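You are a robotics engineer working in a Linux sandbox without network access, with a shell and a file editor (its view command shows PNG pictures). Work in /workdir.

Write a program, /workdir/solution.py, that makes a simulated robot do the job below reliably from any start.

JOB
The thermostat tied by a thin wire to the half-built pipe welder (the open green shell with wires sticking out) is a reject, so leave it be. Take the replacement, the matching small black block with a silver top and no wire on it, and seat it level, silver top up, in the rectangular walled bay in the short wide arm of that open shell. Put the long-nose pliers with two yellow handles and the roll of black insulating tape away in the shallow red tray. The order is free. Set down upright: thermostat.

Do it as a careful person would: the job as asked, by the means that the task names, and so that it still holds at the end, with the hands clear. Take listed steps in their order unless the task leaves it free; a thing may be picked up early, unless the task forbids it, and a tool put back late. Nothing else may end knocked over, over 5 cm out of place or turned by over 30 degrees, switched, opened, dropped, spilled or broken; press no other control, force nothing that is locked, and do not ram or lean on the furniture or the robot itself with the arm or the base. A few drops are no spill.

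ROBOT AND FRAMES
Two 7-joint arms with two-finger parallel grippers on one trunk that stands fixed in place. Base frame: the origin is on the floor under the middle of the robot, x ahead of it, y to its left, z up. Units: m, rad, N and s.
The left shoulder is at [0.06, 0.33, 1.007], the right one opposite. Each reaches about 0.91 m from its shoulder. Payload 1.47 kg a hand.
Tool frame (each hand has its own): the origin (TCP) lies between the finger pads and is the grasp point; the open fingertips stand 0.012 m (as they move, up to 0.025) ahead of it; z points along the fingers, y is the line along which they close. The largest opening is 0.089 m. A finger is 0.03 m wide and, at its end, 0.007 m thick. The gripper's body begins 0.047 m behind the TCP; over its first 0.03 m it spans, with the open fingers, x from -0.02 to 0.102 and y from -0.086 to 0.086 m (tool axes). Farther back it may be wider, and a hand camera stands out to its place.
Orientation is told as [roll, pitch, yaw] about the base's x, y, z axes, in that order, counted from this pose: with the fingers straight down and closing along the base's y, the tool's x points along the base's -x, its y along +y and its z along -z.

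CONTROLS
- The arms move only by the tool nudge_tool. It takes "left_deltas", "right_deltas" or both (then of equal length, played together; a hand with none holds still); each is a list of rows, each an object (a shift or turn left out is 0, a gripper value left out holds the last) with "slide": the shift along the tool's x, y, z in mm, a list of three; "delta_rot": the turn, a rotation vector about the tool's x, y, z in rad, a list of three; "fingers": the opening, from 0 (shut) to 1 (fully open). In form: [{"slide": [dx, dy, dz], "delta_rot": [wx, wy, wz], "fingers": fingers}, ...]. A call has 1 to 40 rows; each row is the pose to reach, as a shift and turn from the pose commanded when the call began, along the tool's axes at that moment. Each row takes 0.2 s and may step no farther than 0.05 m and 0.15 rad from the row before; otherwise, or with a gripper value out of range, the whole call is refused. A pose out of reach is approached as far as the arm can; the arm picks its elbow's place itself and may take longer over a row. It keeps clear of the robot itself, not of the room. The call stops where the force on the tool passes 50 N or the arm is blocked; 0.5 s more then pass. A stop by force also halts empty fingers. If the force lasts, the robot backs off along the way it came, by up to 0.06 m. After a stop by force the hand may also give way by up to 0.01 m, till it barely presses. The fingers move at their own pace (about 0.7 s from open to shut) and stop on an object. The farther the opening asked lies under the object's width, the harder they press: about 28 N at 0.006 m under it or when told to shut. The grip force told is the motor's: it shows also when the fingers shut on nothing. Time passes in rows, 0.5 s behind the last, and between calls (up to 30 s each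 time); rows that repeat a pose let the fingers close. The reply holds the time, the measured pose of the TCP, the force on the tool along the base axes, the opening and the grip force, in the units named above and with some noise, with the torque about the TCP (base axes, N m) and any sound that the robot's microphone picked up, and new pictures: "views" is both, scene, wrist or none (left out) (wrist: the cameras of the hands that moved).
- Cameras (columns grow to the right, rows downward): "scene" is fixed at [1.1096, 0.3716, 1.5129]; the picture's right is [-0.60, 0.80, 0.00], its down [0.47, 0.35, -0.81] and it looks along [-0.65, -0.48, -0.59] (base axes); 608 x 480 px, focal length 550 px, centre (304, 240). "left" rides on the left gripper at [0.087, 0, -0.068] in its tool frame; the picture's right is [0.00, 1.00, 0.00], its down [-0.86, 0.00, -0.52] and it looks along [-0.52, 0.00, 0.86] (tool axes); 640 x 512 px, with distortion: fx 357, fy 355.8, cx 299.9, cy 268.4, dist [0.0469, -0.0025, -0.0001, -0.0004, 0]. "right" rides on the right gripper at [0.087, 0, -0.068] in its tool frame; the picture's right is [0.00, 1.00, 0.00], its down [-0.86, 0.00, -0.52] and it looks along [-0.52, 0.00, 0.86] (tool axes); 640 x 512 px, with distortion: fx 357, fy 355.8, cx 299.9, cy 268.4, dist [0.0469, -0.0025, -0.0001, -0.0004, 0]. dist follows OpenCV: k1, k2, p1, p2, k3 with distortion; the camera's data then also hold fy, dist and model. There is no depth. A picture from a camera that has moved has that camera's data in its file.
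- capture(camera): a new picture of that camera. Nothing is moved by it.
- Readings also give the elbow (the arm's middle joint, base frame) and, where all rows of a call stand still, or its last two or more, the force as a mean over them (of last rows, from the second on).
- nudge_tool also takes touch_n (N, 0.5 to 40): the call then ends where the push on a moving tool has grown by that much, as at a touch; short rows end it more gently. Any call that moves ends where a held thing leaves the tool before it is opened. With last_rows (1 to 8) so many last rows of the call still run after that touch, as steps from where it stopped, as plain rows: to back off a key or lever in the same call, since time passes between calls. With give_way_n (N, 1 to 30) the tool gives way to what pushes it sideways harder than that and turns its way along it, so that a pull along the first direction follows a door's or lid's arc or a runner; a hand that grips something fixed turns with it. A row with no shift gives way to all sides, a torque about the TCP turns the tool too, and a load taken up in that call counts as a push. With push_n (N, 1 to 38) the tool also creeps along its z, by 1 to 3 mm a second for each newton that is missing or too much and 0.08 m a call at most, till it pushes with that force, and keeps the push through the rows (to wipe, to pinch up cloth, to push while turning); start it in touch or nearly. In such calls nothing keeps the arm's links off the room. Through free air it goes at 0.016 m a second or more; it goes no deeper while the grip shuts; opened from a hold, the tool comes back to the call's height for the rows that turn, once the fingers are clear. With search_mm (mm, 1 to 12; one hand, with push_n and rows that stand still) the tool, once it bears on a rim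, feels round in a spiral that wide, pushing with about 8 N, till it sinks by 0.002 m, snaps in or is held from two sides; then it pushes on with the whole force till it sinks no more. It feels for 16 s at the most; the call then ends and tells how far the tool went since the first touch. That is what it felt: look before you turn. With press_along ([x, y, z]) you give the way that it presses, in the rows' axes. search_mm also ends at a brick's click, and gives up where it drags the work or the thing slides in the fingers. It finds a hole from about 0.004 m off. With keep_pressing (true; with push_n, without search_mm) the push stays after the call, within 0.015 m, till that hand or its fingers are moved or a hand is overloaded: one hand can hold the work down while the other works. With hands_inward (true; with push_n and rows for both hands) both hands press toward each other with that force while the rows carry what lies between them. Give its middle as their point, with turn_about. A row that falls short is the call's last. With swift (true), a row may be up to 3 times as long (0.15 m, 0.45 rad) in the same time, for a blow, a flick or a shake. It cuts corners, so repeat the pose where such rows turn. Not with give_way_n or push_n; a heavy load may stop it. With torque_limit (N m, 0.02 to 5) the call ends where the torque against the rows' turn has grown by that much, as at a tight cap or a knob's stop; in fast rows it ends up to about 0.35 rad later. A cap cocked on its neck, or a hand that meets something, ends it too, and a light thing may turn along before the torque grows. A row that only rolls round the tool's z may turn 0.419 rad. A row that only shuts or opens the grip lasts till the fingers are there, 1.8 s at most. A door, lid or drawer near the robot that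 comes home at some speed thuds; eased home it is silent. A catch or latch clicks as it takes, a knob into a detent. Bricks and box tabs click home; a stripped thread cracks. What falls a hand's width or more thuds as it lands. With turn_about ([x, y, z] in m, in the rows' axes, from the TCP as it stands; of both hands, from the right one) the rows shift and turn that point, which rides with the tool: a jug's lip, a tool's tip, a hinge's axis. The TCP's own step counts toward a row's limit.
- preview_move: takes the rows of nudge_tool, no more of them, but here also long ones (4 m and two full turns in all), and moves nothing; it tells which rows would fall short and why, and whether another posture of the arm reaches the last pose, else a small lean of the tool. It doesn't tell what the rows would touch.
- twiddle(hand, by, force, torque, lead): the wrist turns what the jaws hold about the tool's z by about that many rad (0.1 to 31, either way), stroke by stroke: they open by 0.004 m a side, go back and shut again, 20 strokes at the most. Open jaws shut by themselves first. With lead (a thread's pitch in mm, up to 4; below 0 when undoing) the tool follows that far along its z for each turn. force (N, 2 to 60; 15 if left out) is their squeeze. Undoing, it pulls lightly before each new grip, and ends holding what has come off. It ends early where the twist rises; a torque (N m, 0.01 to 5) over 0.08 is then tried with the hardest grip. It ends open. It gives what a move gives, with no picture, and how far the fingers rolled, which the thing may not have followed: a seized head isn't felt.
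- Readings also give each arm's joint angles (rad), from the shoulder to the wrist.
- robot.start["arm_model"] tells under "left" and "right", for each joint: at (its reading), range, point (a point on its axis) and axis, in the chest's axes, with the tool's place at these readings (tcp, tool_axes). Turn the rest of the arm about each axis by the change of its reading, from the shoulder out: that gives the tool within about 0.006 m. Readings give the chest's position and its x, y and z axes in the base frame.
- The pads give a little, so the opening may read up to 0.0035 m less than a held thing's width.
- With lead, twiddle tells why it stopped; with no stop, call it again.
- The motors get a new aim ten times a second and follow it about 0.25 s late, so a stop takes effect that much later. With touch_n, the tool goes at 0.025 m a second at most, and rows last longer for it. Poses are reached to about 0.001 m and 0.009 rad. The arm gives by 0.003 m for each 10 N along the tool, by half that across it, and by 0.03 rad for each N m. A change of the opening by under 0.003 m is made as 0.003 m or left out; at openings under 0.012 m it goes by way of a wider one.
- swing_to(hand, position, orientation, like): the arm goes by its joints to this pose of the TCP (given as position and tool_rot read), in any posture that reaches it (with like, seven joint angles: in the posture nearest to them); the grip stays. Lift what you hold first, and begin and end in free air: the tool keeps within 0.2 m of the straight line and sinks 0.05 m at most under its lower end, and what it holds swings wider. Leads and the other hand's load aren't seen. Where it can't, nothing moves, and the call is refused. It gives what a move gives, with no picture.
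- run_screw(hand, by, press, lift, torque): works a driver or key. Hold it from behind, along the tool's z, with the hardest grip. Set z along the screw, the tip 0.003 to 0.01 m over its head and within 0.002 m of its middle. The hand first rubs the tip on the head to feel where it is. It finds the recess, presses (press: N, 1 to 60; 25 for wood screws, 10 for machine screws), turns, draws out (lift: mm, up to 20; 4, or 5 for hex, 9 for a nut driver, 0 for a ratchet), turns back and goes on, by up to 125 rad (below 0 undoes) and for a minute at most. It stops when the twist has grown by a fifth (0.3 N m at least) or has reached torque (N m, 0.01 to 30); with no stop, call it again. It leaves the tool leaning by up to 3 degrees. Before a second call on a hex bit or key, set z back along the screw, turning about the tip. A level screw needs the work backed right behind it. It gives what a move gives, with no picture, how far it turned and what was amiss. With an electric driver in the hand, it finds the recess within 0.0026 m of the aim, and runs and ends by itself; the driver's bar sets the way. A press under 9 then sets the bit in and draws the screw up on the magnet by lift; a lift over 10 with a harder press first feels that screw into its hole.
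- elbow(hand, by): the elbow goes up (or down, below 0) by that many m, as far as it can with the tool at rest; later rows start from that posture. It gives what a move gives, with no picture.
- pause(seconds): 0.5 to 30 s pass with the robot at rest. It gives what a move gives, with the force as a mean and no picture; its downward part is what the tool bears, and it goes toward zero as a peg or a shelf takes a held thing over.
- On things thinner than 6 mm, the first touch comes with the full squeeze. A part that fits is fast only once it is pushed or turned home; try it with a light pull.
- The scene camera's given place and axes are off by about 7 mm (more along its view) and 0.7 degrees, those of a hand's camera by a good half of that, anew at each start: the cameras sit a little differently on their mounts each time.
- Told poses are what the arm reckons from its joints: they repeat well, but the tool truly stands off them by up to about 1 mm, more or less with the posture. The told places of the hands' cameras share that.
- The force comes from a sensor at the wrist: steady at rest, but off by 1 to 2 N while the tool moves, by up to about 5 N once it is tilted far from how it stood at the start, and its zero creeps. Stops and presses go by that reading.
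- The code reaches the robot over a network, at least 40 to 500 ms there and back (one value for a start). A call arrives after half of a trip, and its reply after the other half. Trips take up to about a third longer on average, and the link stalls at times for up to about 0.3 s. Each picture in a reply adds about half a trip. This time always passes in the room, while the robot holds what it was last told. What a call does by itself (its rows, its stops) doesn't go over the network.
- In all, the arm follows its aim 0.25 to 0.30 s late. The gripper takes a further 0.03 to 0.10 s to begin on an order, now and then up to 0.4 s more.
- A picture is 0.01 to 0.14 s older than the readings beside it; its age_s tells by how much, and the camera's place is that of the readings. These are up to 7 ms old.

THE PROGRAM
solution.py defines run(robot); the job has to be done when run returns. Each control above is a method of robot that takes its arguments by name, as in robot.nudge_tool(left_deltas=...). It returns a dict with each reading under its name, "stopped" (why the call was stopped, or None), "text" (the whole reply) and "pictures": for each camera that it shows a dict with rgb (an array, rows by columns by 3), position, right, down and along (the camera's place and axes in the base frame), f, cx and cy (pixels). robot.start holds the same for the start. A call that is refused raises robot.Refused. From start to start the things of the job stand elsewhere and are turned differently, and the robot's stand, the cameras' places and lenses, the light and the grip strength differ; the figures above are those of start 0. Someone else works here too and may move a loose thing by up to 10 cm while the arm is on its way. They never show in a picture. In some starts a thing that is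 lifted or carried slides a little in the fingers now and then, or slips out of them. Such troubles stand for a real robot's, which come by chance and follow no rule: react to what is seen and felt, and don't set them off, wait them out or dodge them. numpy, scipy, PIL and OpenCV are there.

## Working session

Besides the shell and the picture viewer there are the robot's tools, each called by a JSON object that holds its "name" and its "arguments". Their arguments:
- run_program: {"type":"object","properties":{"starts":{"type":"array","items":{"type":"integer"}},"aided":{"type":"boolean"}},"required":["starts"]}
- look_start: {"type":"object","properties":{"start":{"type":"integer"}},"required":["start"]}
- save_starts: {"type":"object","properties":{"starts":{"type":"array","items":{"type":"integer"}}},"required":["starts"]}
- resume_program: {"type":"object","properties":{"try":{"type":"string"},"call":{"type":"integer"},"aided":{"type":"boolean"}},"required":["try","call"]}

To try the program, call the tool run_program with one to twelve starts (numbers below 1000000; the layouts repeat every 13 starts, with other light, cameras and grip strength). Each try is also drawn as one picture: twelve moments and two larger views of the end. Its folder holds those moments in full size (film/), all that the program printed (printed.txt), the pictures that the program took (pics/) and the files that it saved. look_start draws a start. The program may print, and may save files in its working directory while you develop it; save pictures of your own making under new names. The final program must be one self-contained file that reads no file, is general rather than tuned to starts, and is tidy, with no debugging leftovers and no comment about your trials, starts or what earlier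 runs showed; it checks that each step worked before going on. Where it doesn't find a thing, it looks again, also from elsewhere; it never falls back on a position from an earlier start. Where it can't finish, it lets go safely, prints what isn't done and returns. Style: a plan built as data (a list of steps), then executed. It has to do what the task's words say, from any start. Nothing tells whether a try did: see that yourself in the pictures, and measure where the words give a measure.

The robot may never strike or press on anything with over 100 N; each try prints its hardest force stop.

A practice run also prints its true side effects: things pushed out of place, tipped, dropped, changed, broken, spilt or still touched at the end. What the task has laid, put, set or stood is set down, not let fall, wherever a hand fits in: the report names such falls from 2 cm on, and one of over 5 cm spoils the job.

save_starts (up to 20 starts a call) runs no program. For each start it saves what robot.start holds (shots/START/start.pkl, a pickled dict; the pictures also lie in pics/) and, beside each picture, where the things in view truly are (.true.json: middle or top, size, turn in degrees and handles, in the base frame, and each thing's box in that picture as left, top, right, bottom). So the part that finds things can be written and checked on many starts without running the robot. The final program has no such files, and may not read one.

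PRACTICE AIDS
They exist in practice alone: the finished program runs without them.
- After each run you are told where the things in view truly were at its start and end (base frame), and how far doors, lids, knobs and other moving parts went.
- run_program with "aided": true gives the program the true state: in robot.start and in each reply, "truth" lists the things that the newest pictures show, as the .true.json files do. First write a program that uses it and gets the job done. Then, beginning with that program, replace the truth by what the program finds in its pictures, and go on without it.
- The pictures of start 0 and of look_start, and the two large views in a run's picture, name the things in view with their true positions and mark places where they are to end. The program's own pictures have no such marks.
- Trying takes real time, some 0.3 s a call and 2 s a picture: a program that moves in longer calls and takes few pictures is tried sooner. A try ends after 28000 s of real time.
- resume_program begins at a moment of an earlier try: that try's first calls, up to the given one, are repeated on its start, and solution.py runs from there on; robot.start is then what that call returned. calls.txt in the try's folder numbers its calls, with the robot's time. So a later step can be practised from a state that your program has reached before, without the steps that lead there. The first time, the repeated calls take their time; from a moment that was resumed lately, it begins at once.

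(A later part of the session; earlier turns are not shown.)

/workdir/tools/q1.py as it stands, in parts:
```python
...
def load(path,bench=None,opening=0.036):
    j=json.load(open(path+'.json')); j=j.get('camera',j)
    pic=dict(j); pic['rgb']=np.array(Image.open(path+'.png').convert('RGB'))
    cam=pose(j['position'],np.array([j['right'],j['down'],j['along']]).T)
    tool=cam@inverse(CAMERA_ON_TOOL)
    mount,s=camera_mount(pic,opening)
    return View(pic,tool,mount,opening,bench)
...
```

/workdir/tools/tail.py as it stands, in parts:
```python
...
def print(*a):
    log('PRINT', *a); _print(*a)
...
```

{"name": "run_program", "arguments": {"starts": [533,534,535,536,537,538,539,540,541,542,543,544]}}

```text
start 533: the program ran to its end; ended at 291 s after 104 calls; force stops 0; side effects: none; picture: runs/061_start533/film.png
truly, at the start (base frame, m): spare thermostat middle [0.547, -0.009, 0.815], turned 158.0 degrees; thermostat bay of the half-built welder top [0.532, 0.179, 0.802], turned -73.0 degrees; long-nose pliers middle [0.569, -0.096, 0.805], turned -162.0 degrees; thermostat tray middle [0.74, -0.25, 0.822], turned -75.0 degrees; insulating tape middle [0.558, -0.48, 0.809], turned -174.0 degrees; cord brown core middle [0.561, 0.157, 0.822]; black lamp link middle [0.555, 0.181, 0.813]; short red lamp lead middle [0.564, 0.197, 0.826]; short lead sleeve middle [0.569, 0.205, 0.829], turned -23.0 degrees; half-built pipe welder middle [0.539, 0.172, 0.82], turned -73.0 degrees; long red lamp lead middle [0.602, 0.166, 0.825]; cord blue core middle [0.609, 0.148, 0.822]; rubber band middle [0.541, 0.245, 0.822]; cord grommet middle [0.616, 0.056, 0.808], turned -76.0 degrees; splice sleeve middle [0.618, 0.163, 0.826],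 turned -23.0 degrees; long-nose pliers moving arm middle [0.549, -0.125, 0.805], turned to 0.0 degrees (shut 0.0, open -14.0)
truly, at the end (base frame, m): spare thermostat middle [0.531, 0.179, 0.817], turned 104.0 degrees; thermostat bay of the half-built welder top [0.532, 0.179, 0.802], turned -73.0 degrees; long-nose pliers middle [0.743, -0.22, 0.811], turned -132.0 degrees; thermostat tray middle [0.75, -0.233, 0.815], turned -77.0 degrees; insulating tape middle [0.794, -0.244, 0.817], turned 160.0 degrees; bubble wrap middle [0.544, 0.447, 0.813], its own corners [[0.548, 0.401, 0.819], [0.512, 0.469, 0.822], [0.505, 0.464, 0.808], [0.542, 0.401, 0.808]], 39% lying open; wrapped heating plate middle [0.545, 0.454, 0.811], turned 118.0 degrees; steel stand foot middle [0.572, 0.373, 0.809], turned -63.0 degrees; taped sheet of dot stickers middle [0.487, 0.36, 0.768], its own corners [[0.477, 0.38, 0.748], [0.477, 0.34, 0.748], [0.498, 0.34, 0.788], [0.498, 0.38, 0.788]], 53% lying open; bubble wrap middle [0.538, 0.272, 0.82], its own corners [[0.542, 0.319, 0.817], [0.562, 0.245, 0.827], [0.58, 0.233, 0.826], [0.55, 0.315, 0.809]], 44% lying open; flat heat sink middle [0.618, 0.408, 0.808], turned 36.0 degrees; smoothing paddle middle [0.616, 0.424, 0.82], turned 44.0 degrees; wide sleeve middle [0.593, 0.344, 0.801], turned -33.0 degrees; rubber band middle [0.541, 0.245, 0.822]; solder wire middle [0.644, 0.375, 0.82]; bossed heat sink middle [0.633, 0.374, 0.809], turned 45.0 degrees
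truly, parts that move: long-nose pliers moving arm turns from 0 (shut) to -14 (open) degrees: 0 at the start, -14 to 0 on the way, 0 at the end; finished welder dial turns from 0 (shut) to 240 (open) degrees: 0 at the start, 0 to 0 on the way, 0 at the end
seat the spare thermostat in the shell's bay: the left arm stopped in row 6 (left hand): the held thing left the tool; the commanded pose is now the measured one; looking again
done: seat the spare thermostat in the shell's bay
done: put the insulating tape in the red tray
done: put the long-nose pliers in the red tray
done: leave the red tray where it stood

start 534: the program ran to its end; ended at 208 s after 80 calls; force stops 0; side effects: none; picture: runs/061_start534/film.png
truly, at the start (base frame, m): spare thermostat middle [0.586, -0.013, 0.815], turned 55.0 degrees; thermostat bay of the half-built welder top [0.582, 0.229, 0.802], turned -73.0 degrees; long-nose pliers middle [0.642, -0.078, 0.805], turned -178.0 degrees; thermostat tray middle [0.8, -0.188, 0.818], turned -1.0 degrees; insulating tape middle [0.721, -0.316, 0.813], turned 125.0 degrees; cord brown core middle [0.611, 0.207, 0.822]; short red lamp lead middle [0.615, 0.247, 0.826]; half-built pipe welder middle [0.589, 0.222, 0.82], turned -73.0 degrees; short lead sleeve middle [0.619, 0.255, 0.829], turned -23.0 degrees; rubber band middle [0.591, 0.295, 0.822]; long-nose pliers moving arm middle [0.615, -0.1, 0.805], turned to 0.0 degrees (shut 0.0, open -14.0); long red lamp lead middle [0.652, 0.216, 0.825]; cord blue core middle [0.659, 0.197, 0.823]; cord grommet middle [0.666, 0.106, 0.808], turned -76.0 degrees; splice sleeve middle [0.668, 0.213, 0.827], turned -23.0 degrees; bubble wrap middle [0.588, 0.322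, 0.82], its own corners [[0.592, 0.369, 0.817], [0.612, 0.295, 0.827], [0.63, 0.283, 0.826], [0.6, 0.365, 0.809]], 44% lying open
truly, at the end (base frame, m): spare thermostat middle [0.581, 0.227, 0.817], turned -75.0 degrees; thermostat bay of the half-built welder top [0.582, 0.229, 0.802], turned -73.0 degrees; long-nose pliers middle [0.794, -0.184, 0.814], turned -124.0 degrees; thermostat tray middle [0.8, -0.188, 0.818], turned -1.0 degrees; insulating tape middle [0.777, -0.151, 0.815], turned 64.0 degrees; rubber band middle [0.586, 0.521, 0.814]; bubble wrap middle [0.594, 0.496, 0.813], its own corners [[0.598, 0.451, 0.819], [0.562, 0.519, 0.822], [0.555, 0.514, 0.808], [0.592, 0.451, 0.808]], 39% lying open; wrapped heating plate middle [0.595, 0.504, 0.811], turned 118.0 degrees; taped sheet of dot stickers middle [0.537, 0.41, 0.768], its own corners [[0.527, 0.43, 0.748], [0.527, 0.39, 0.748], [0.548, 0.39, 0.788], [0.548, 0.43, 0.788]], 53% lying open; bubble wrap middle [0.588, 0.322, 0.82], its own corners [[0.592, 0.369, 0.817], [0.612, 0.295, 0.827], [0.63, 0.283, 0.826], [0.6, 0.365, 0.809]], 44% lying open; steel stand foot middle [0.622, 0.423, 0.809], turned -63.0 degrees; rubber band middle [0.591, 0.295, 0.822]; wide sleeve middle [0.643, 0.394, 0.801], turned -33.0 degrees; half-built pipe welder middle [0.589, 0.222, 0.82], turned -73.0 degrees; flat heat sink middle [0.65, 0.535, 0.808], turned 45.0 degrees; taped sheet of dot stickers middle [0.532, 0.305, 0.754], its own corners [[0.518, 0.34, 0.72], [0.518, 0.27, 0.72], [0.548, 0.27, 0.788], [0.548, 0.34, 0.788]], 46% lying open
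truly, parts that move: long-nose pliers moving arm turns from 0 (shut) to -14 (open) degrees: 0 at the start, -14 to 0 on the way, 0 at the end
done: seat the spare thermostat in the shell's bay
done: put the insulating tape in the red tray
done: put the long-nose pliers in the red tray
done: leave the red tray where it stood

start 535: the program ran to its end; ended at 198 s after 76 calls; force stops 0; side effects: none; picture: runs/061_start535/film.png
truly, at the start (base frame, m): spare thermostat middle [0.532, 0.051, 0.815], turned -93.0 degrees; thermostat bay of the half-built welder top [0.532, 0.229, 0.802], turned -73.0 degrees; long-nose pliers middle [0.621, -0.081, 0.805], turned 179.0 degrees; thermostat tray middle [0.724, -0.218, 0.817], turned -19.0 degrees; insulating tape middle [0.569, -0.4, 0.809], turned -118.0 degrees; finished welder flex middle [0.661, -0.35, 0.806]; long-nose pliers moving arm middle [0.593, -0.102, 0.805], turned to 0.0 degrees (shut 0.0, open -14.0); cord brown core middle [0.561, 0.207, 0.822]; black lamp link middle [0.555, 0.231, 0.813]; short red lamp lead middle [0.565, 0.247, 0.826]; cord grommet middle [0.616, 0.106, 0.808], turned -76.0 degrees; short lead sleeve middle [0.569, 0.255, 0.829], turned -23.0 degrees; cord blue core middle [0.609, 0.197, 0.823]; long red lamp lead middle [0.602, 0.216, 0.825]; half-built pipe welder middle [0.539, 0.222, 0.82], turned -73.0 degrees; splice sleeve middle [0.618, 0.213, 0.827], turned -23.0 degrees
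truly, at the end (base frame, m): spare thermostat middle [0.532, 0.227, 0.817], turned -76.0 degrees; thermostat bay of the half-built welder top [0.532, 0.229, 0.802], turned -73.0 degrees; long-nose pliers middle [0.722, -0.205, 0.814], turned -139.0 degrees; thermostat tray middle [0.727, -0.212, 0.818], turned -19.0 degrees; insulating tape middle [0.714, -0.167, 0.815], turned -165.0 degrees; bubble wrap middle [0.544, 0.497, 0.813], its own corners [[0.548, 0.451, 0.819], [0.512, 0.519, 0.822], [0.505, 0.514, 0.808], [0.542, 0.451, 0.808]], 39% lying open; bubble wrap middle [0.538, 0.322, 0.82], its own corners [[0.542, 0.369, 0.817], [0.562, 0.295, 0.827], [0.58, 0.283, 0.826], [0.55, 0.365, 0.809]], 44% lying open; steel stand foot middle [0.572, 0.423, 0.809], turned -63.0 degrees; taped sheet of dot stickers middle [0.487, 0.41, 0.768], its own corners [[0.477, 0.43, 0.748], [0.477, 0.39, 0.748], [0.498, 0.39, 0.788], [0.498, 0.43, 0.788]], 53% lying open; rubber band middle [0.541, 0.295, 0.822]; wide sleeve middle [0.593, 0.394, 0.801], turned -33.0 degrees; flat heat sink middle [0.618, 0.458, 0.808], turned 36.0 degrees; half-built pipe welder middle [0.539, 0.222, 0.82], turned -73.0 degrees; smoothing paddle middle [0.616, 0.474, 0.82], turned 44.0 degrees; solder wire middle [0.644, 0.425, 0.82]; bossed heat sink middle [0.633, 0.424, 0.809], turned 45.0 degrees
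truly, parts that move: long-nose pliers moving arm turns from 0 (shut) to -14 (open) degrees: 0 at the start, -14 to 0 on the way, 0 at the end; finished welder dial turns from 0 (shut) to 240 (open) degrees: 0 at the start, 0 to 0 on the way, 0 at the end
done: seat the spare thermostat in the shell's bay
done: put the insulating tape in the red tray
done: put the long-nose pliers in the red tray
done: leave the red tray where it stood

start 536: the program ran to its end; ended at 226 s after 78 calls; force stops 0; side effects: none; picture: runs/061_start536/film.png
truly, at the start (base frame, m): spare thermostat middle [0.609, -0.002, 0.815], turned 71.0 degrees; thermostat bay of the half-built welder top [0.582, 0.229, 0.802], turned -73.0 degrees; long-nose pliers middle [0.642, -0.078, 0.805], turned -178.0 degrees; thermostat tray middle [0.768, -0.172, 0.817], turned -91.0 degrees; insulating tape middle [0.629, -0.291, 0.809], turned 126.0 degrees; long-nose pliers moving arm middle [0.615, -0.1, 0.805], turned to 0.0 degrees (shut 0.0, open -14.0); cord brown core middle [0.611, 0.207, 0.822]; short red lamp lead middle [0.615, 0.247, 0.826]; half-built pipe welder middle [0.589, 0.222, 0.82], turned -73.0 degrees; short lead sleeve middle [0.619, 0.255, 0.829], turned -23.0 degrees; rubber band middle [0.591, 0.295, 0.822]; bubble wrap middle [0.588, 0.322, 0.82], its own corners [[0.592, 0.369, 0.817], [0.612, 0.295, 0.827], [0.63, 0.283, 0.826], [0.6, 0.365, 0.809]], 44% lying open; long red lamp lead middle [0.652, 0.216, 0.825]; cord blue core middle [0.659, 0.197, 0.823]; finished welder flex middle [0.705, -0.346, 0.805]; splice sleeve middle [0.668, 0.213, 0.827], turned -23.0 degrees
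truly, at the end (base frame, m): spare thermostat middle [0.581, 0.229, 0.817], turned 105.0 degrees; thermostat bay of the half-built welder top [0.582, 0.229, 0.802], turned -73.0 degrees; long-nose pliers middle [0.763, -0.153, 0.809], turned -153.0 degrees; thermostat tray middle [0.767, -0.172, 0.815], turned -92.0 degrees; insulating tape middle [0.798, -0.195, 0.813], turned 156.0 degrees; rubber band middle [0.586, 0.521, 0.814]; bubble wrap middle [0.594, 0.496, 0.813], its own corners [[0.598, 0.451, 0.819], [0.562, 0.519, 0.822], [0.555, 0.514, 0.808], [0.592, 0.451, 0.808]], 39% lying open; wrapped heating plate middle [0.595, 0.504, 0.811], turned 118.0 degrees; taped sheet of dot stickers middle [0.537, 0.41, 0.768], its own corners [[0.527, 0.43, 0.748], [0.527, 0.39, 0.748], [0.548, 0.39, 0.788], [0.548, 0.43, 0.788]], 53% lying open; bubble wrap middle [0.588, 0.322, 0.82], its own corners [[0.592, 0.369, 0.817], [0.612, 0.295, 0.827], [0.63, 0.283, 0.826], [0.6, 0.365, 0.809]], 44% lying open; steel stand foot middle [0.622, 0.423, 0.809], turned -63.0 degrees; rubber band middle [0.591, 0.295, 0.822]; half-built pipe welder middle [0.589, 0.222, 0.82], turned -73.0 degrees; flat heat sink middle [0.65, 0.535, 0.808], turned 45.0 degrees; taped sheet of dot stickers middle [0.532, 0.305, 0.754], its own corners [[0.518, 0.34, 0.72], [0.518, 0.27, 0.72], [0.548, 0.27, 0.788], [0.548, 0.34, 0.788]], 46% lying open; flat heat sink middle [0.668, 0.458, 0.808], turned 36.0 degrees
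truly, parts that move: long-nose pliers moving arm turns from 0 (shut) to -14 (open) degrees: 0 at the start, -14 to 0 on the way, 0 at the end
done: seat the spare thermostat in the shell's bay
done: put the insulating tape in the red tray
done: put the long-nose pliers in the red tray
done: leave the red tray where it stood

start 537: the program ran to its end; ended at 220 s after 78 calls; force stops 0; side effects: none; picture: runs/061_start537/film.png
truly, at the start (base frame, m): spare thermostat middle [0.66, 0.03, 0.815], turned 73.0 degrees; thermostat bay of the half-built welder top [0.632, 0.279, 0.802], turned -73.0 degrees; long-nose pliers middle [0.692, -0.028, 0.805], turned -178.0 degrees; thermostat tray middle [0.818, -0.122, 0.817], turned -91.0 degrees; insulating tape middle [0.676, -0.203, 0.809], turned -59.0 degrees; long-nose pliers moving arm middle [0.665, -0.05, 0.805], turned to 0.0 degrees (shut 0.0, open -14.0); cord brown core middle [0.661, 0.257, 0.822]; half-built pipe welder middle [0.639, 0.272, 0.82], turned -73.0 degrees; short red lamp lead middle [0.664, 0.298, 0.826]; rubber band middle [0.641, 0.345, 0.822]; short lead sleeve middle [0.669, 0.305, 0.829], turned -23.0 degrees; bubble wrap middle [0.638, 0.372, 0.82], its own corners [[0.642, 0.419, 0.817], [0.662, 0.345, 0.827], [0.68, 0.333, 0.826], [0.65, 0.415, 0.809]], 44% lying open; long red lamp lead middle [0.702, 0.266, 0.825]; cord blue core middle [0.709, 0.247, 0.823]; taped sheet of dot stickers middle [0.582, 0.355, 0.754], its own corners [[0.568, 0.39, 0.72], [0.568, 0.32, 0.72], [0.598, 0.32, 0.788], [0.598, 0.39, 0.788]], 46% lying open; splice sleeve middle [0.718, 0.263, 0.827], turned -23.0 degrees
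truly, at the end (base frame, m): spare thermostat middle [0.632, 0.28, 0.817], turned 102.0 degrees; thermostat bay of the half-built welder top [0.632, 0.279, 0.802], turned -73.0 degrees; long-nose pliers middle [0.814, -0.099, 0.809], turned -154.0 degrees; thermostat tray middle [0.818, -0.122, 0.815], turned -91.0 degrees; insulating tape middle [0.862, -0.133, 0.813], turned -60.0 degrees; bubble wrap middle [0.638, 0.372, 0.82], its own corners [[0.642, 0.419, 0.817], [0.662, 0.345, 0.827], [0.68, 0.333, 0.826], [0.65, 0.415, 0.809]], 44% lying open; taped sheet of dot stickers middle [0.587, 0.461, 0.768], its own corners [[0.577, 0.481, 0.748], [0.577, 0.441, 0.748], [0.598, 0.441, 0.788], [0.598, 0.481, 0.788]], 53% lying open; rubber band middle [0.641, 0.345, 0.822]; taped sheet of dot stickers middle [0.582, 0.355, 0.754], its own corners [[0.568, 0.39, 0.72], [0.568, 0.32, 0.72], [0.598, 0.32, 0.788], [0.598, 0.39, 0.788]], 46% lying open; half-built pipe welder middle [0.639, 0.272, 0.82], turned -73.0 degrees; short lead sleeve middle [0.669, 0.305, 0.829], turned -23.0 degrees; short red lamp lead middle [0.664, 0.298, 0.826]; black lamp link middle [0.655, 0.281, 0.812]; cord brown core middle [0.67, 0.257, 0.825]; thermostat capillary middle [0.703, 0.313, 0.823]; solder wire middle [0.744, 0.475, 0.82]
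truly, parts that move: long-nose pliers moving arm turns from 0 (shut) to -14 (open) degrees: 0 at the start, -14 to 0 on the way, 0 at the end; finished welder dial turns from 0 (shut) to 240 (open) degrees: 0 at the start, 0 to 0 on the way, 0 at the end
done: seat the spare thermostat in the shell's bay
done: put the insulating tape in the red tray
done: put the long-nose pliers in the red tray
done: leave the red tray where it stood

start 538: the program ran to its end; ended at 239 s after 93 calls; force stops 0; side effects: none; picture: runs/061_start538/film.png
truly, at the start (base frame, m): spare thermostat middle [0.547, -0.008, 0.815], turned -51.0 degrees; thermostat bay of the half-built welder top [0.532, 0.229, 0.802], turned -73.0 degrees; long-nose pliers middle [0.592, -0.078, 0.805], turned -178.0 degrees; thermostat tray middle [0.718, -0.172, 0.817], turned -91.0 degrees; insulating tape middle [0.563, -0.238, 0.809], turned -92.0 degrees; cord brown core middle [0.561, 0.207, 0.822]; black lamp link middle [0.555, 0.231, 0.813]; short red lamp lead middle [0.565, 0.247, 0.826]; short lead sleeve middle [0.569, 0.255, 0.829], turned -23.0 degrees; half-built pipe welder middle [0.539, 0.222, 0.82], turned -73.0 degrees; long red lamp lead middle [0.602, 0.216, 0.825]; cord blue core middle [0.609, 0.197, 0.823]; rubber band middle [0.541, 0.295, 0.822]; splice sleeve middle [0.618, 0.213, 0.827], turned -23.0 degrees; thermostat capillary middle [0.603, 0.263, 0.823]; cord grommet middle [0.616, 0.106, 0.808], turned -76.0 degrees
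truly, at the end (base frame, m): spare thermostat middle [0.531, 0.228, 0.817], turned -75.0 degrees; thermostat bay of the half-built welder top [0.532, 0.229, 0.802], turned -73.0 degrees; long-nose pliers middle [0.72, -0.171, 0.809], turned 147.0 degrees; thermostat tray middle [0.718, -0.172, 0.815], turned -91.0 degrees; insulating tape middle [0.757, -0.152, 0.813], turned -64.0 degrees; bubble wrap middle [0.544, 0.497, 0.813], its own corners [[0.548, 0.451, 0.819], [0.512, 0.519, 0.822], [0.505, 0.514, 0.808], [0.542, 0.451, 0.808]], 39% lying open; bubble wrap middle [0.538, 0.322, 0.82], its own corners [[0.542, 0.369, 0.817], [0.562, 0.295, 0.827], [0.58, 0.283, 0.826], [0.55, 0.365, 0.809]], 44% lying open; steel stand foot middle [0.572, 0.423, 0.809], turned -63.0 degrees; taped sheet of dot stickers middle [0.487, 0.41, 0.768], its own corners [[0.477, 0.43, 0.748], [0.477, 0.39, 0.748], [0.498, 0.39, 0.788], [0.498, 0.43, 0.788]], 53% lying open; rubber band middle [0.541, 0.295, 0.822]; wide sleeve middle [0.593, 0.394, 0.801], turned -33.0 degrees; flat heat sink middle [0.618, 0.458, 0.808], turned 36.0 degrees; half-built pipe welder middle [0.539, 0.222, 0.82], turned -73.0 degrees; smoothing paddle middle [0.616, 0.474, 0.82], turned 44.0 degrees; solder wire middle [0.644, 0.425, 0.82]; short lead sleeve middle [0.569, 0.255, 0.829], turned -23.0 degrees
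truly, parts that move: long-nose pliers moving arm turns from 0 (shut) to -14 (open) degrees: 0 at the start, -14 to 0 on the way, 0 at the end
seat the spare thermostat in the shell's bay: the fingers did not close on the thermostat; looking again
done: seat the spare thermostat in the shell's bay
done: put the insulating tape in the red tray
done: put the long-nose pliers in the red tray
done: leave the red tray where it stood

start 539: the program ran to its end; ended at 222 s after 81 calls; force stops 0; side effects: none; picture: runs/061_start539/film.png
truly, at the start (base frame, m): spare thermostat middle [0.521, 0.041, 0.815], turned 55.0 degrees; thermostat bay of the half-built welder top [0.532, 0.229, 0.802], turned -73.0 degrees; long-nose pliers middle [0.592, -0.078, 0.805], turned -178.0 degrees; thermostat tray middle [0.763, -0.188, 0.819], turned 2.0 degrees; insulating tape middle [0.541, -0.158, 0.809], turned 4.0 degrees; long-nose pliers moving arm middle [0.565, -0.1, 0.805], turned to 0.0 degrees (shut 0.0, open -14.0); cord brown core middle [0.561, 0.207, 0.822]; short red lamp lead middle [0.564, 0.248, 0.826]; black lamp link middle [0.555, 0.231, 0.813]; short lead sleeve middle [0.569, 0.255, 0.829], turned -23.0 degrees; half-built pipe welder middle [0.539, 0.222, 0.82], turned -73.0 degrees; rubber band middle [0.541, 0.295, 0.822]; long red lamp lead middle [0.602, 0.216, 0.825]; cord blue core middle [0.609, 0.197, 0.823]; bubble wrap middle [0.538, 0.322, 0.82], its own corners [[0.542, 0.369, 0.817], [0.562, 0.295, 0.827], [0.58, 0.283, 0.826], [0.55, 0.365, 0.809]], 44% lying open; splice sleeve middle [0.618, 0.213, 0.827], turned -23.0 degrees
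truly, at the end (base frame, m): spare thermostat middle [0.531, 0.228, 0.817], turned -76.0 degrees; thermostat bay of the half-built welder top [0.532, 0.229, 0.802], turned -73.0 degrees; long-nose pliers middle [0.761, -0.185, 0.811], turned -119.0 degrees; thermostat tray middle [0.763, -0.188, 0.815], turned 2.0 degrees; insulating tape middle [0.744, -0.151, 0.813], turned 33.0 degrees; bubble wrap middle [0.544, 0.497, 0.813], its own corners [[0.548, 0.451, 0.819], [0.512, 0.519, 0.822], [0.505, 0.514, 0.808], [0.542, 0.451, 0.808]], 39% lying open; wrapped heating plate middle [0.545, 0.504, 0.811], turned 118.0 degrees; bubble wrap middle [0.538, 0.322, 0.82], its own corners [[0.542, 0.369, 0.817], [0.562, 0.295, 0.827], [0.58, 0.283, 0.826], [0.55, 0.365, 0.809]], 44% lying open; steel stand foot middle [0.572, 0.423, 0.809], turned -63.0 degrees; taped sheet of dot stickers middle [0.487, 0.411, 0.768], its own corners [[0.477, 0.431, 0.748], [0.477, 0.391, 0.748], [0.498, 0.391, 0.788], [0.498, 0.431, 0.788]], 53% lying open; rubber band middle [0.541, 0.295, 0.822]; wide sleeve middle [0.593, 0.394, 0.801], turned -33.0 degrees; flat heat sink middle [0.618, 0.458, 0.808], turned 36.0 degrees; half-built pipe welder middle [0.539, 0.222, 0.82], turned -73.0 degrees; smoothing paddle middle [0.616, 0.474, 0.82], turned 44.0 degrees; solder wire middle [0.644, 0.425, 0.82]
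truly, parts that move: long-nose pliers moving arm turns from 0 (shut) to -14 (open) degrees: 0 at the start, -14 to 0 on the way, 0 at the end; finished welder dial turns from 0 (shut) to 240 (open) degrees: 0 at the start, 0 to 0 on the way, 0 at the end
put the insulating tape in the red tray: the tape is no longer where it was; looking again
done: seat the spare thermostat in the shell's bay
done: put the insulating tape in the red tray
done: put the long-nose pliers in the red tray
done: leave the red tray where it stood

start 540: the program ran to its end; ended at 243 s after 95 calls; force stops 0; side effects: none; picture: runs/061_start540/film.png
truly, at the start (base frame, m): spare thermostat middle [0.633, -0.05, 0.815], turned 75.0 degrees; thermostat bay of the half-built welder top [0.582, 0.179, 0.802], turned -73.0 degrees; long-nose pliers middle [0.731, -0.138, 0.805], turned -4.0 degrees; thermostat tray middle [0.768, -0.224, 0.817], turned -92.0 degrees; insulating tape middle [0.602, -0.255, 0.809], turned -144.0 degrees; cord brown core middle [0.611, 0.157, 0.822]; black lamp link middle [0.605, 0.181, 0.813]; short red lamp lead middle [0.614, 0.197, 0.826]; half-built pipe welder middle [0.589, 0.172, 0.82], turned -73.0 degrees; short lead sleeve middle [0.619, 0.205, 0.829], turned -23.0 degrees; rubber band middle [0.591, 0.245, 0.822]; bubble wrap middle [0.588, 0.272, 0.82], its own corners [[0.592, 0.319, 0.817], [0.612, 0.245, 0.827], [0.63, 0.233, 0.826], [0.6, 0.315, 0.809]], 44% lying open; long red lamp lead middle [0.652, 0.166, 0.825]; cord blue core middle [0.659, 0.147, 0.823]; splice sleeve middle [0.668, 0.163, 0.827], turned -23.0 degrees; taped sheet of dot stickers middle [0.532, 0.255, 0.754], its own corners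 [[0.518, 0.29, 0.72], [0.518, 0.22, 0.72], [0.548, 0.22, 0.788], [0.548, 0.29, 0.788]], 46% lying open
truly, at the end (base frame, m): spare thermostat middle [0.582, 0.179, 0.817], turned 102.0 degrees; thermostat bay of the half-built welder top [0.582, 0.179, 0.802], turned -73.0 degrees; long-nose pliers middle [0.762, -0.223, 0.809], turned -32.0 degrees; thermostat tray middle [0.765, -0.23, 0.815], turned -92.0 degrees; insulating tape middle [0.728, -0.244, 0.813], turned 153.0 degrees; rubber band middle [0.586, 0.471, 0.814]; bubble wrap middle [0.594, 0.446, 0.813], its own corners [[0.598, 0.401, 0.819], [0.562, 0.469, 0.822], [0.555, 0.464, 0.808], [0.592, 0.401, 0.808]], 39% lying open; wrapped heating plate middle [0.595, 0.454, 0.811], turned 118.0 degrees; taped sheet of dot stickers middle [0.537, 0.36, 0.768], its own corners [[0.527, 0.38, 0.748], [0.527, 0.34, 0.748], [0.548, 0.34, 0.788], [0.548, 0.38, 0.788]], 53% lying open; steel stand foot middle [0.622, 0.373, 0.809], turned -63.0 degrees; bubble wrap middle [0.588, 0.272, 0.82], its own corners [[0.592, 0.319, 0.817], [0.612, 0.245, 0.827], [0.63, 0.233, 0.826], [0.6, 0.315, 0.809]], 44% lying open; flat heat sink middle [0.65, 0.485, 0.808], turned 45.0 degrees; bare heating plate middle [0.615, 0.6, 0.809], turned -4.0 degrees; rubber band middle [0.591, 0.245, 0.822]; flat heat sink middle [0.668, 0.408, 0.808], turned 36.0 degrees; wide sleeve middle [0.643, 0.344, 0.801], turned -33.0 degrees
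truly, parts that move: long-nose pliers moving arm turns from 0 (shut) to -14 (open) degrees: 0 at the start, -14 to 0 on the way, 0 at the end
done: seat the spare thermostat in the shell's bay
done: put the insulating tape in the red tray
done: put the long-nose pliers in the red tray
done: leave the red tray where it stood

start 541: the program ran to its end; ended at 294 s after 96 calls; force stops 0; side effects: test flex was pushed out of place; picture: runs/061_start541/film.png
truly, at the start (base frame, m): spare thermostat middle [0.578, -0.063, 0.815], turned 166.0 degrees; thermostat bay of the half-built welder top [0.582, 0.179, 0.802], turned -73.0 degrees; long-nose pliers middle [0.642, -0.128, 0.805], turned -178.0 degrees; thermostat tray middle [0.779, -0.251, 0.819], turned -79.0 degrees; insulating tape middle [0.62, -0.349, 0.81], turned 102.0 degrees; cord brown core middle [0.611, 0.157, 0.822]; cord blue core middle [0.659, 0.147, 0.823]; long red lamp lead middle [0.652, 0.166, 0.825]; splice sleeve middle [0.668, 0.163, 0.827], turned -23.0 degrees; short red lamp lead middle [0.614, 0.197, 0.826]; short lead sleeve middle [0.619, 0.205, 0.829], turned -23.0 degrees; black lamp link middle [0.605, 0.181, 0.813]; cord grommet middle [0.666, 0.056, 0.808], turned -76.0 degrees; wide sleeve middle [0.687, 0.078, 0.801], turned -137.0 degrees; thermostat capillary middle [0.653, 0.213, 0.823]; half-built pipe welder middle [0.589, 0.172, 0.82], turned -73.0 degrees
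truly, at the end (base frame, m): spare thermostat middle [0.581, 0.18, 0.817], turned 103.0 degrees; thermostat bay of the half-built welder top [0.582, 0.179, 0.802], turned -73.0 degrees; long-nose pliers middle [0.642, -0.128, 0.805], turned -178.0 degrees; thermostat tray middle [0.945, -0.226, 0.815], turned -83.0 degrees; insulating tape middle [0.621, -0.346, 0.813], turned 102.0 degrees; bubble wrap middle [0.594, 0.446, 0.813], its own corners [[0.598, 0.401, 0.819], [0.562, 0.469, 0.822], [0.555, 0.464, 0.808], [0.592, 0.401, 0.808]], 39% lying open; wrapped heating plate middle [0.595, 0.454, 0.811], turned 118.0 degrees; taped sheet of dot stickers middle [0.537, 0.36, 0.768], its own corners [[0.527, 0.38, 0.748], [0.527, 0.34, 0.748], [0.548, 0.34, 0.788], [0.548, 0.38, 0.788]], 53% lying open; steel stand foot middle [0.622, 0.373, 0.809], turned -63.0 degrees; bubble wrap middle [0.588, 0.272, 0.82], its own corners [[0.592, 0.319, 0.817], [0.612, 0.245, 0.827], [0.63, 0.233, 0.826], [0.6, 0.315, 0.809]], 44% lying open; rubber band middle [0.591, 0.245, 0.822]; flat heat sink middle [0.668, 0.408, 0.808], turned 36.0 degrees; smoothing paddle middle [0.666, 0.424, 0.82], turned 44.0 degrees; solder wire middle [0.694, 0.375, 0.82]; bossed heat sink middle [0.683, 0.374, 0.809], turned 45.0 degrees; taped sheet of dot stickers middle [0.532, 0.255, 0.754], its own corners [[0.518, 0.29, 0.72], [0.518, 0.22, 0.72], [0.548, 0.22, 0.788], [0.548, 0.29, 0.788]], 46% lying open
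truly, parts that move: long-nose pliers moving arm turns from 0 (shut) to -14 (open) degrees: 0 at the start, 0 to 0 on the way, 0 at the end; finished welder dial turns from 0 (shut) to 240 (open) degrees: 0 at the start, 0 to 0 on the way, 0 at the end
put the insulating tape in the red tray: the tray is no longer where it was; looking again
put the insulating tape in the red tray: the tray is no longer where it was; looking again
put the insulating tape in the red tray: the right arm did not get there; looking again
put the insulating tape in the red tray: the right arm did not get there
put the long-nose pliers in the red tray: the right arm did not get there
leave the red tray where it stood: the right arm did not get there
put the insulating tape in the red tray: the right arm did not get there
put the long-nose pliers in the red tray: the right arm did not get there
leave the red tray where it stood: the right arm did not get there
put the insulating tape in the red tray: the right arm did not get there
put the long-nose pliers in the red tray: the right arm did not get there
leave the red tray where it stood: the right arm did not get there
put the insulating tape in the red tray: the right arm did not get there
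put the long-nose pliers in the red tray: the right arm did not get there
leave the red tray where it stood: the right arm did not get there
done: seat the spare thermostat in the shell's bay
NOT DONE: put the insulating tape in the red tray
NOT DONE: put the long-nose pliers in the red tray
NOT DONE: leave the red tray where it stood

start 542: the program ran to its end; ended at 206 s after 80 calls; force stops 0; side effects: none; picture: runs/061_start542/film.png
truly, at the start (base frame, m): spare thermostat middle [0.58, -0.03, 0.815], turned -165.0 degrees; thermostat bay of the half-built welder top [0.582, 0.229, 0.802], turned -73.0 degrees; long-nose pliers middle [0.642, -0.078, 0.805], turned -178.0 degrees; thermostat tray middle [0.778, -0.219, 0.82], turned -14.0 degrees; insulating tape middle [0.599, -0.28, 0.809], turned 18.0 degrees; long-nose pliers moving arm middle [0.615, -0.1, 0.805], turned to 0.0 degrees (shut 0.0, open -14.0); cord brown core middle [0.611, 0.207, 0.822]; short red lamp lead middle [0.615, 0.247, 0.826]; half-built pipe welder middle [0.589, 0.222, 0.82], turned -73.0 degrees; short lead sleeve middle [0.619, 0.255, 0.829], turned -23.0 degrees; rubber band middle [0.591, 0.295, 0.822]; long red lamp lead middle [0.652, 0.216, 0.825]; finished welder flex middle [0.706, -0.349, 0.808]; cord blue core middle [0.659, 0.197, 0.823]; cord grommet middle [0.666, 0.106, 0.808], turned -76.0 degrees; splice sleeve middle [0.668, 0.213, 0.827], turned -23.0 degrees
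truly, at the end (base frame, m): spare thermostat middle [0.581, 0.23, 0.817], turned 103.0 degrees; thermostat bay of the half-built welder top [0.582, 0.229, 0.802], turned -73.0 degrees; long-nose pliers middle [0.777, -0.215, 0.817], turned -138.0 degrees; thermostat tray middle [0.779, -0.22, 0.819], turned -16.0 degrees; insulating tape middle [0.762, -0.181, 0.818], turned -36.0 degrees; taped sheet of dot stickers middle [0.537, 0.41, 0.768], its own corners [[0.527, 0.43, 0.748], [0.527, 0.39, 0.748], [0.548, 0.39, 0.788], [0.548, 0.43, 0.788]], 53% lying open; bubble wrap middle [0.588, 0.322, 0.82], its own corners [[0.592, 0.369, 0.817], [0.612, 0.295, 0.827], [0.63, 0.283, 0.826], [0.6, 0.365, 0.809]], 44% lying open; rubber band middle [0.591, 0.295, 0.822]; wide sleeve middle [0.643, 0.394, 0.801], turned -33.0 degrees; half-built pipe welder middle [0.589, 0.222, 0.82], turned -73.0 degrees; taped sheet of dot stickers middle [0.532, 0.305, 0.754], its own corners [[0.518, 0.34, 0.72], [0.518, 0.27, 0.72], [0.548, 0.27, 0.788], [0.548, 0.34, 0.788]], 46% lying open; short lead sleeve middle [0.619, 0.255, 0.829], turned -23.0 degrees; short red lamp lead middle [0.615, 0.247, 0.826]; solder wire middle [0.694, 0.425, 0.82]; black lamp link middle [0.606, 0.231, 0.813]; meter mode key middle [0.724, 0.362, 0.858], slid to -0.0 (shut 0.0, open 0.002)
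truly, parts that move: long-nose pliers moving arm turns from 0 (shut) to -14 (open) degrees: 0 at the start, -14 to 0 on the way, 0 at the end; meter mode key slides from 0 (shut) to 2 (open) mm: -0 at the start, -0 to -0 on the way, -0 at the end; finished welder dial turns from 0 (shut) to 240 (open) degrees: 0 at the start, 0 to 0 on the way, 0 at the end
done: seat the spare thermostat in the shell's bay
done: put the insulating tape in the red tray
done: put the long-nose pliers in the red tray
done: leave the red tray where it stood

start 543: the program ran to its end; ended at 212 s after 82 calls; force stops 0; side effects: none; picture: runs/061_start543/film.png
truly, at the start (base frame, m): spare thermostat middle [0.657, 0.002, 0.815], turned -28.0 degrees; thermostat bay of the half-built welder top [0.632, 0.229, 0.802], turned -73.0 degrees; long-nose pliers middle [0.746, -0.066, 0.805], turned 174.0 degrees; thermostat tray middle [0.849, -0.18, 0.819], turned 104.0 degrees; insulating tape middle [0.63, -0.216, 0.809], turned 73.0 degrees; cord brown core middle [0.661, 0.207, 0.822]; black lamp link middle [0.655, 0.231, 0.813]; short red lamp lead middle [0.665, 0.247, 0.826]; half-built pipe welder middle [0.639, 0.222, 0.82], turned -73.0 degrees; short lead sleeve middle [0.669, 0.255, 0.829], turned -23.0 degrees; rubber band middle [0.641, 0.295, 0.822]; bubble wrap middle [0.638, 0.322, 0.82], its own corners [[0.642, 0.369, 0.817], [0.662, 0.295, 0.827], [0.68, 0.283, 0.826], [0.65, 0.365, 0.809]], 44% lying open; long red lamp lead middle [0.702, 0.216, 0.825]; cord blue core middle [0.709, 0.197, 0.823]; splice sleeve middle [0.718, 0.213, 0.827], turned -23.0 degrees; taped sheet of dot stickers middle [0.582, 0.305, 0.754], its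 own corners [[0.568, 0.34, 0.72], [0.568, 0.27, 0.72], [0.598, 0.27, 0.788], [0.598, 0.34, 0.788]], 46% lying open
truly, at the end (base frame, m): spare thermostat middle [0.632, 0.228, 0.817], turned -77.0 degrees; thermostat bay of the half-built welder top [0.632, 0.229, 0.802], turned -73.0 degrees; long-nose pliers middle [0.839, -0.159, 0.81], turned -139.0 degrees; thermostat tray middle [0.849, -0.181, 0.816], turned 104.0 degrees; insulating tape middle [0.894, -0.179, 0.814], turned 72.0 degrees; bubble wrap middle [0.644, 0.496, 0.813], its own corners [[0.648, 0.451, 0.819], [0.612, 0.519, 0.822], [0.605, 0.514, 0.808], [0.642, 0.451, 0.808]], 39% lying open; taped sheet of dot stickers middle [0.587, 0.41, 0.768], its own corners [[0.577, 0.43, 0.748], [0.577, 0.39, 0.748], [0.598, 0.39, 0.788], [0.598, 0.43, 0.788]], 53% lying open; wrapped heating plate middle [0.645, 0.504, 0.811], turned 118.0 degrees; bubble wrap middle [0.638, 0.322, 0.82], its own corners [[0.642, 0.369, 0.817], [0.662, 0.295, 0.827], [0.68, 0.283, 0.826], [0.65, 0.365, 0.809]], 44% lying open; rubber band middle [0.641, 0.295, 0.822]; steel stand foot middle [0.672, 0.423, 0.809], turned -63.0 degrees; taped sheet of dot stickers middle [0.582, 0.305, 0.754], its own corners [[0.568, 0.34, 0.72], [0.568, 0.27, 0.72], [0.598, 0.27, 0.788], [0.598, 0.34, 0.788]], 46% lying open; half-built pipe welder middle [0.639, 0.222, 0.82], turned -73.0 degrees; wide sleeve middle [0.693, 0.394, 0.801], turned -33.0 degrees; short lead sleeve middle [0.669, 0.255, 0.829], turned -23.0 degrees; short red lamp lead middle [0.665, 0.247, 0.826]
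truly, parts that move: long-nose pliers moving arm turns from 0 (shut) to -14 (open) degrees: 0 at the start, -14 to 0 on the way, 0 at the end; finished welder dial turns from 0 (shut) to 240 (open) degrees: 0 at the start, 0 to 0 on the way, 0 at the end
done: seat the spare thermostat in the shell's bay
done: put the insulating tape in the red tray
done: put the long-nose pliers in the red tray
done: leave the red tray where it stood

start 544: the program ran to its end; ended at 245 s after 93 calls; force stops 0; side effects: none; picture: runs/061_start544/film.png
truly, at the start (base frame, m): spare thermostat middle [0.637, 0.009, 0.815], turned -112.0 degrees; thermostat bay of the half-built welder top [0.632, 0.229, 0.802], turned -73.0 degrees; long-nose pliers middle [0.738, -0.078, 0.805], turned -176.0 degrees; thermostat tray middle [0.819, -0.167, 0.817], turned -90.0 degrees; insulating tape middle [0.912, -0.503, 0.811], turned 15.0 degrees; long-nose pliers moving arm middle [0.712, -0.101, 0.805], turned to 0.0 degrees (shut 0.0, open -14.0); cord brown core middle [0.661, 0.207, 0.822]
truly, at the end (base frame, m): spare thermostat middle [0.631, 0.229, 0.817], turned 103.0 degrees; thermostat bay of the half-built welder top [0.632, 0.229, 0.802], turned -73.0 degrees; long-nose pliers middle [0.813, -0.154, 0.809], turned -148.0 degrees; thermostat tray middle [0.819, -0.168, 0.815], turned -89.0 degrees; insulating tape middle [0.865, -0.185, 0.813], turned 1.0 degrees; bubble wrap middle [0.644, 0.496, 0.813], its own corners [[0.648, 0.451, 0.819], [0.612, 0.519, 0.822], [0.605, 0.514, 0.808], [0.642, 0.451, 0.808]], 39% lying open; taped sheet of dot stickers middle [0.587, 0.41, 0.768], its own corners [[0.577, 0.43, 0.748],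 [0.577, 0.39, 0.748], [0.598, 0.39, 0.788], [0.598, 0.43, 0.788]], 53% lying open; wrapped heating plate middle [0.645, 0.504, 0.811], turned 118.0 degrees; bubble wrap middle [0.638, 0.322, 0.82], its own corners [[0.642, 0.369, 0.817], [0.662, 0.295, 0.827], [0.68, 0.283, 0.826], [0.65, 0.365, 0.809]], 44% lying open; rubber band middle [0.641, 0.295, 0.822]; steel stand foot middle [0.672, 0.423, 0.809], turned -63.0 degrees; taped sheet of dot stickers middle [0.582, 0.305, 0.754], its own corners [[0.568, 0.34, 0.72], [0.568, 0.27, 0.72], [0.598, 0.27, 0.788], [0.598, 0.34, 0.788]], 46% lying open; half-built pipe welder middle [0.639, 0.222, 0.82], turned -73.0 degrees; wide sleeve middle [0.693, 0.394, 0.801], turned -33.0 degrees; short lead sleeve middle [0.669, 0.255, 0.829], turned -23.0 degrees; short red lamp lead middle [0.665, 0.247, 0.826]
truly, parts that move: long-nose pliers moving arm turns from 0 (shut) to -14 (open) degrees: 0 at the start, -14 to 0 on the way, 0 at the end; finished welder dial turns from 0 (shut) to 240 (open) degrees: 0 at the start, 0 to 0 on the way, 0 at the end
seat the spare thermostat in the shell's bay: the fingers did not close on the thermostat; looking again
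done: seat the spare thermostat in the shell's bay
done: put the insulating tape in the red tray
done: put the long-nose pliers in the red tray
done: leave the red tray where it stood
```

View /workdir/runs/061_start541/film.png

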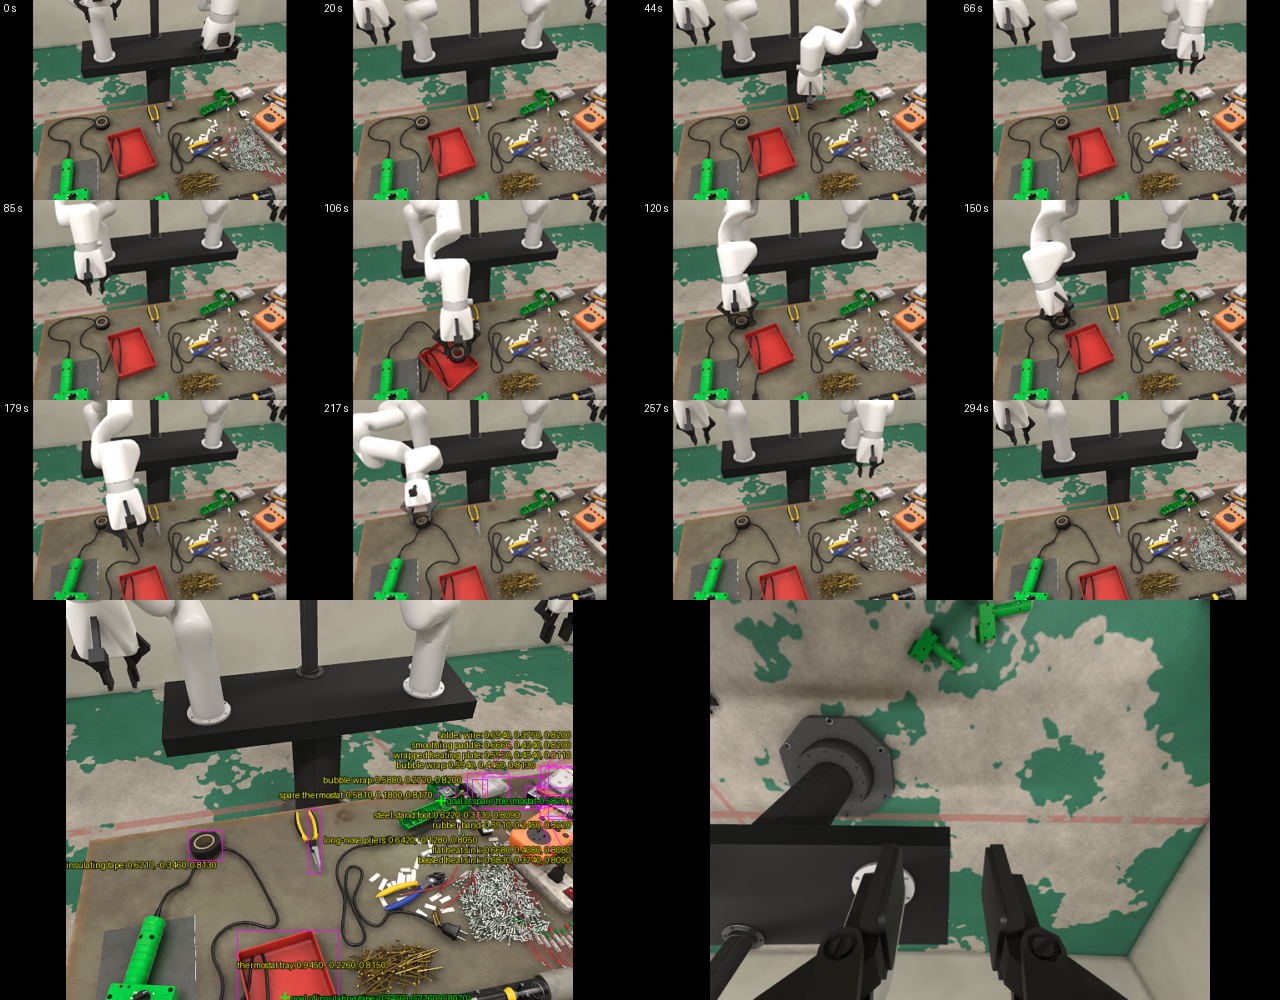

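```bash
cd /workdir && sed -n 20,100p runs/061_start541/calls.txt | awk '{printf "%s:%s:%s ", $1,$2,substr($4,1,5)}'; echo; for f in runs/061_start541/pics/*_right.json; do echo $(basename $f .json) $(python -c "import json;j=json.load(open('$f'));print(j['position'])"); done | tr '\n' ';'
```

```text
20:70.8:nudge 21:72.8:nudge 22:78.6:nudge 23:81.9:nudge 24:84.7:nudge 25:93.9:nudge 26:95.5:nudge 27:97.6:nudge 28:99.7:nudge 29:102.3:nudge 30:106.3:nudge 31:108.0:nudge 32:113.2:nudge 33:116.3:nudge 34:118.5:nudge 35:119.8:nudge 36:121.5:nudge 37:123.7:nudge 38:126.4:nudge 39:128.2:nudge 40:139.9:nudge 41:141.5:nudge 42:143.9:nudge 43:149.8:nudge 44:152.2:nudge 45:156.6:nudge 46:158.2:nudge 47:163.4:nudge 48:166.1:nudge 49:168.5:nudge 50:169.8:nudge 51:171.6:nudge 52:173.9:nudge 53:175.7:nudge 54:178.5:nudge 55:181.8:nudge 56:183.6:nudge 57:192.1:nudge 58:193.6:nudge 59:195.8:nudge 60:197.7:nudge 61:200.1:nudge 62:204.8:nudge 63:206.3:nudge 64:211.9:nudge 65:214.6:nudge 66:217.2:nudge 67:218.5:nudge 68:220.3:nudge 69:223.2:nudge 70:225.4:nudge 71:226.8:nudge 72:230.2:nudge 73:233.2:nudge 74:236.2:nudge 75:238.1:nudge 76:242.8:nudge 77:245.6:nudge 78:247.0:nudge 79:248.3:nudge 80:251.1:nudge 81:254.1:nudge 82:257.2:nudge 83:259.0:nudge 84:263.8:nudge 85:266.5:nudge 86:267.8:nudge 87:269.2:nudge 88:272.0:nudge 89:275.1:nudge 90:278.1:nudge 91:280.0:nudge 92:285.0:nudge 93:287.8:nudge 94:289.3:nudge 95:290.6:nudge 96:293.4:nudge 
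000_right [0.2767, -0.2876, 1.1925];003_right [0.6015, -0.2911, 1.3049];034_right [0.7862, -0.2504, 1.0852];035_right [0.6241, -0.3498, 1.0356];037_right [0.6598, -0.3501, 0.9853];043_right [0.6706, -0.3488, 0.9809];044_right [0.8672, -0.2246, 0.9829];046_right [0.8671, -0.2249, 0.9829];054_right [0.7837, -0.2518, 1.086];055_right [0.6227, -0.349, 1.0354];057_right [0.6209, -0.4096, 1.0353];058_right [0.6465, -0.3094, 0.975];064_right [0.6523, -0.3044, 0.9636];065_right [0.8518, -0.2905, 0.959];066_right [0.852, -0.2904, 0.96];074_right [0.7652, -0.2573, 1.0855];075_right [0.7604, -0.2598, 1.1417];076_right [0.8725, -0.2356, 1.0753];078_right [0.6252, -0.3495, 1.0354];079_right [0.6229, -0.4098, 1.0356];080_right [0.5784, -0.3553, 0.9835];085_right [0.6017, -0.3549, 0.9812];086_right [0.8529, -0.2552, 0.9794];088_right [0.8528, -0.2544, 0.98];095_right [0.8021, -0.2707, 1.0574];096_right [0.8018, -0.2705, 1.0577];097_right [0.8013, -0.2693, 1.0567];105_right [0.7124, -0.328, 1.1123];106_right [0.713, -0.3261, 1.1119];107_right [0.7146, -0.3253, 1.1125];114_right [0.7118, -0.3283, 1.1115];115_right [0.7133, -0.3266, 1.1123];116_right [0.7142, -0.3249, 1.1116];123_right [0.7123, -0.3282, 1.112];125_right [0.7136, -0.3272, 1.1117];126_right [0.7146, -0.3258, 1.1121];
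```

```bash
cd /workdir && python - <<'E'
from PIL import Image,ImageDraw
ns=('034','035','043','044','046','054','058','064','065','066','074','076')
W,H=480,384
o=Image.new('RGB',(W*4,H*3))
for i,n in enumerate(ns):
    m=Image.open(f'runs/061_start541/pics/{n}_right.png').resize((W,H)); ImageDraw.Draw(m).text((5,5),n,fill='yellow'); o.paste(m,(i%4*W,i//4*H))
o.save('view/a.png')
E
```

```text
(no output)
```

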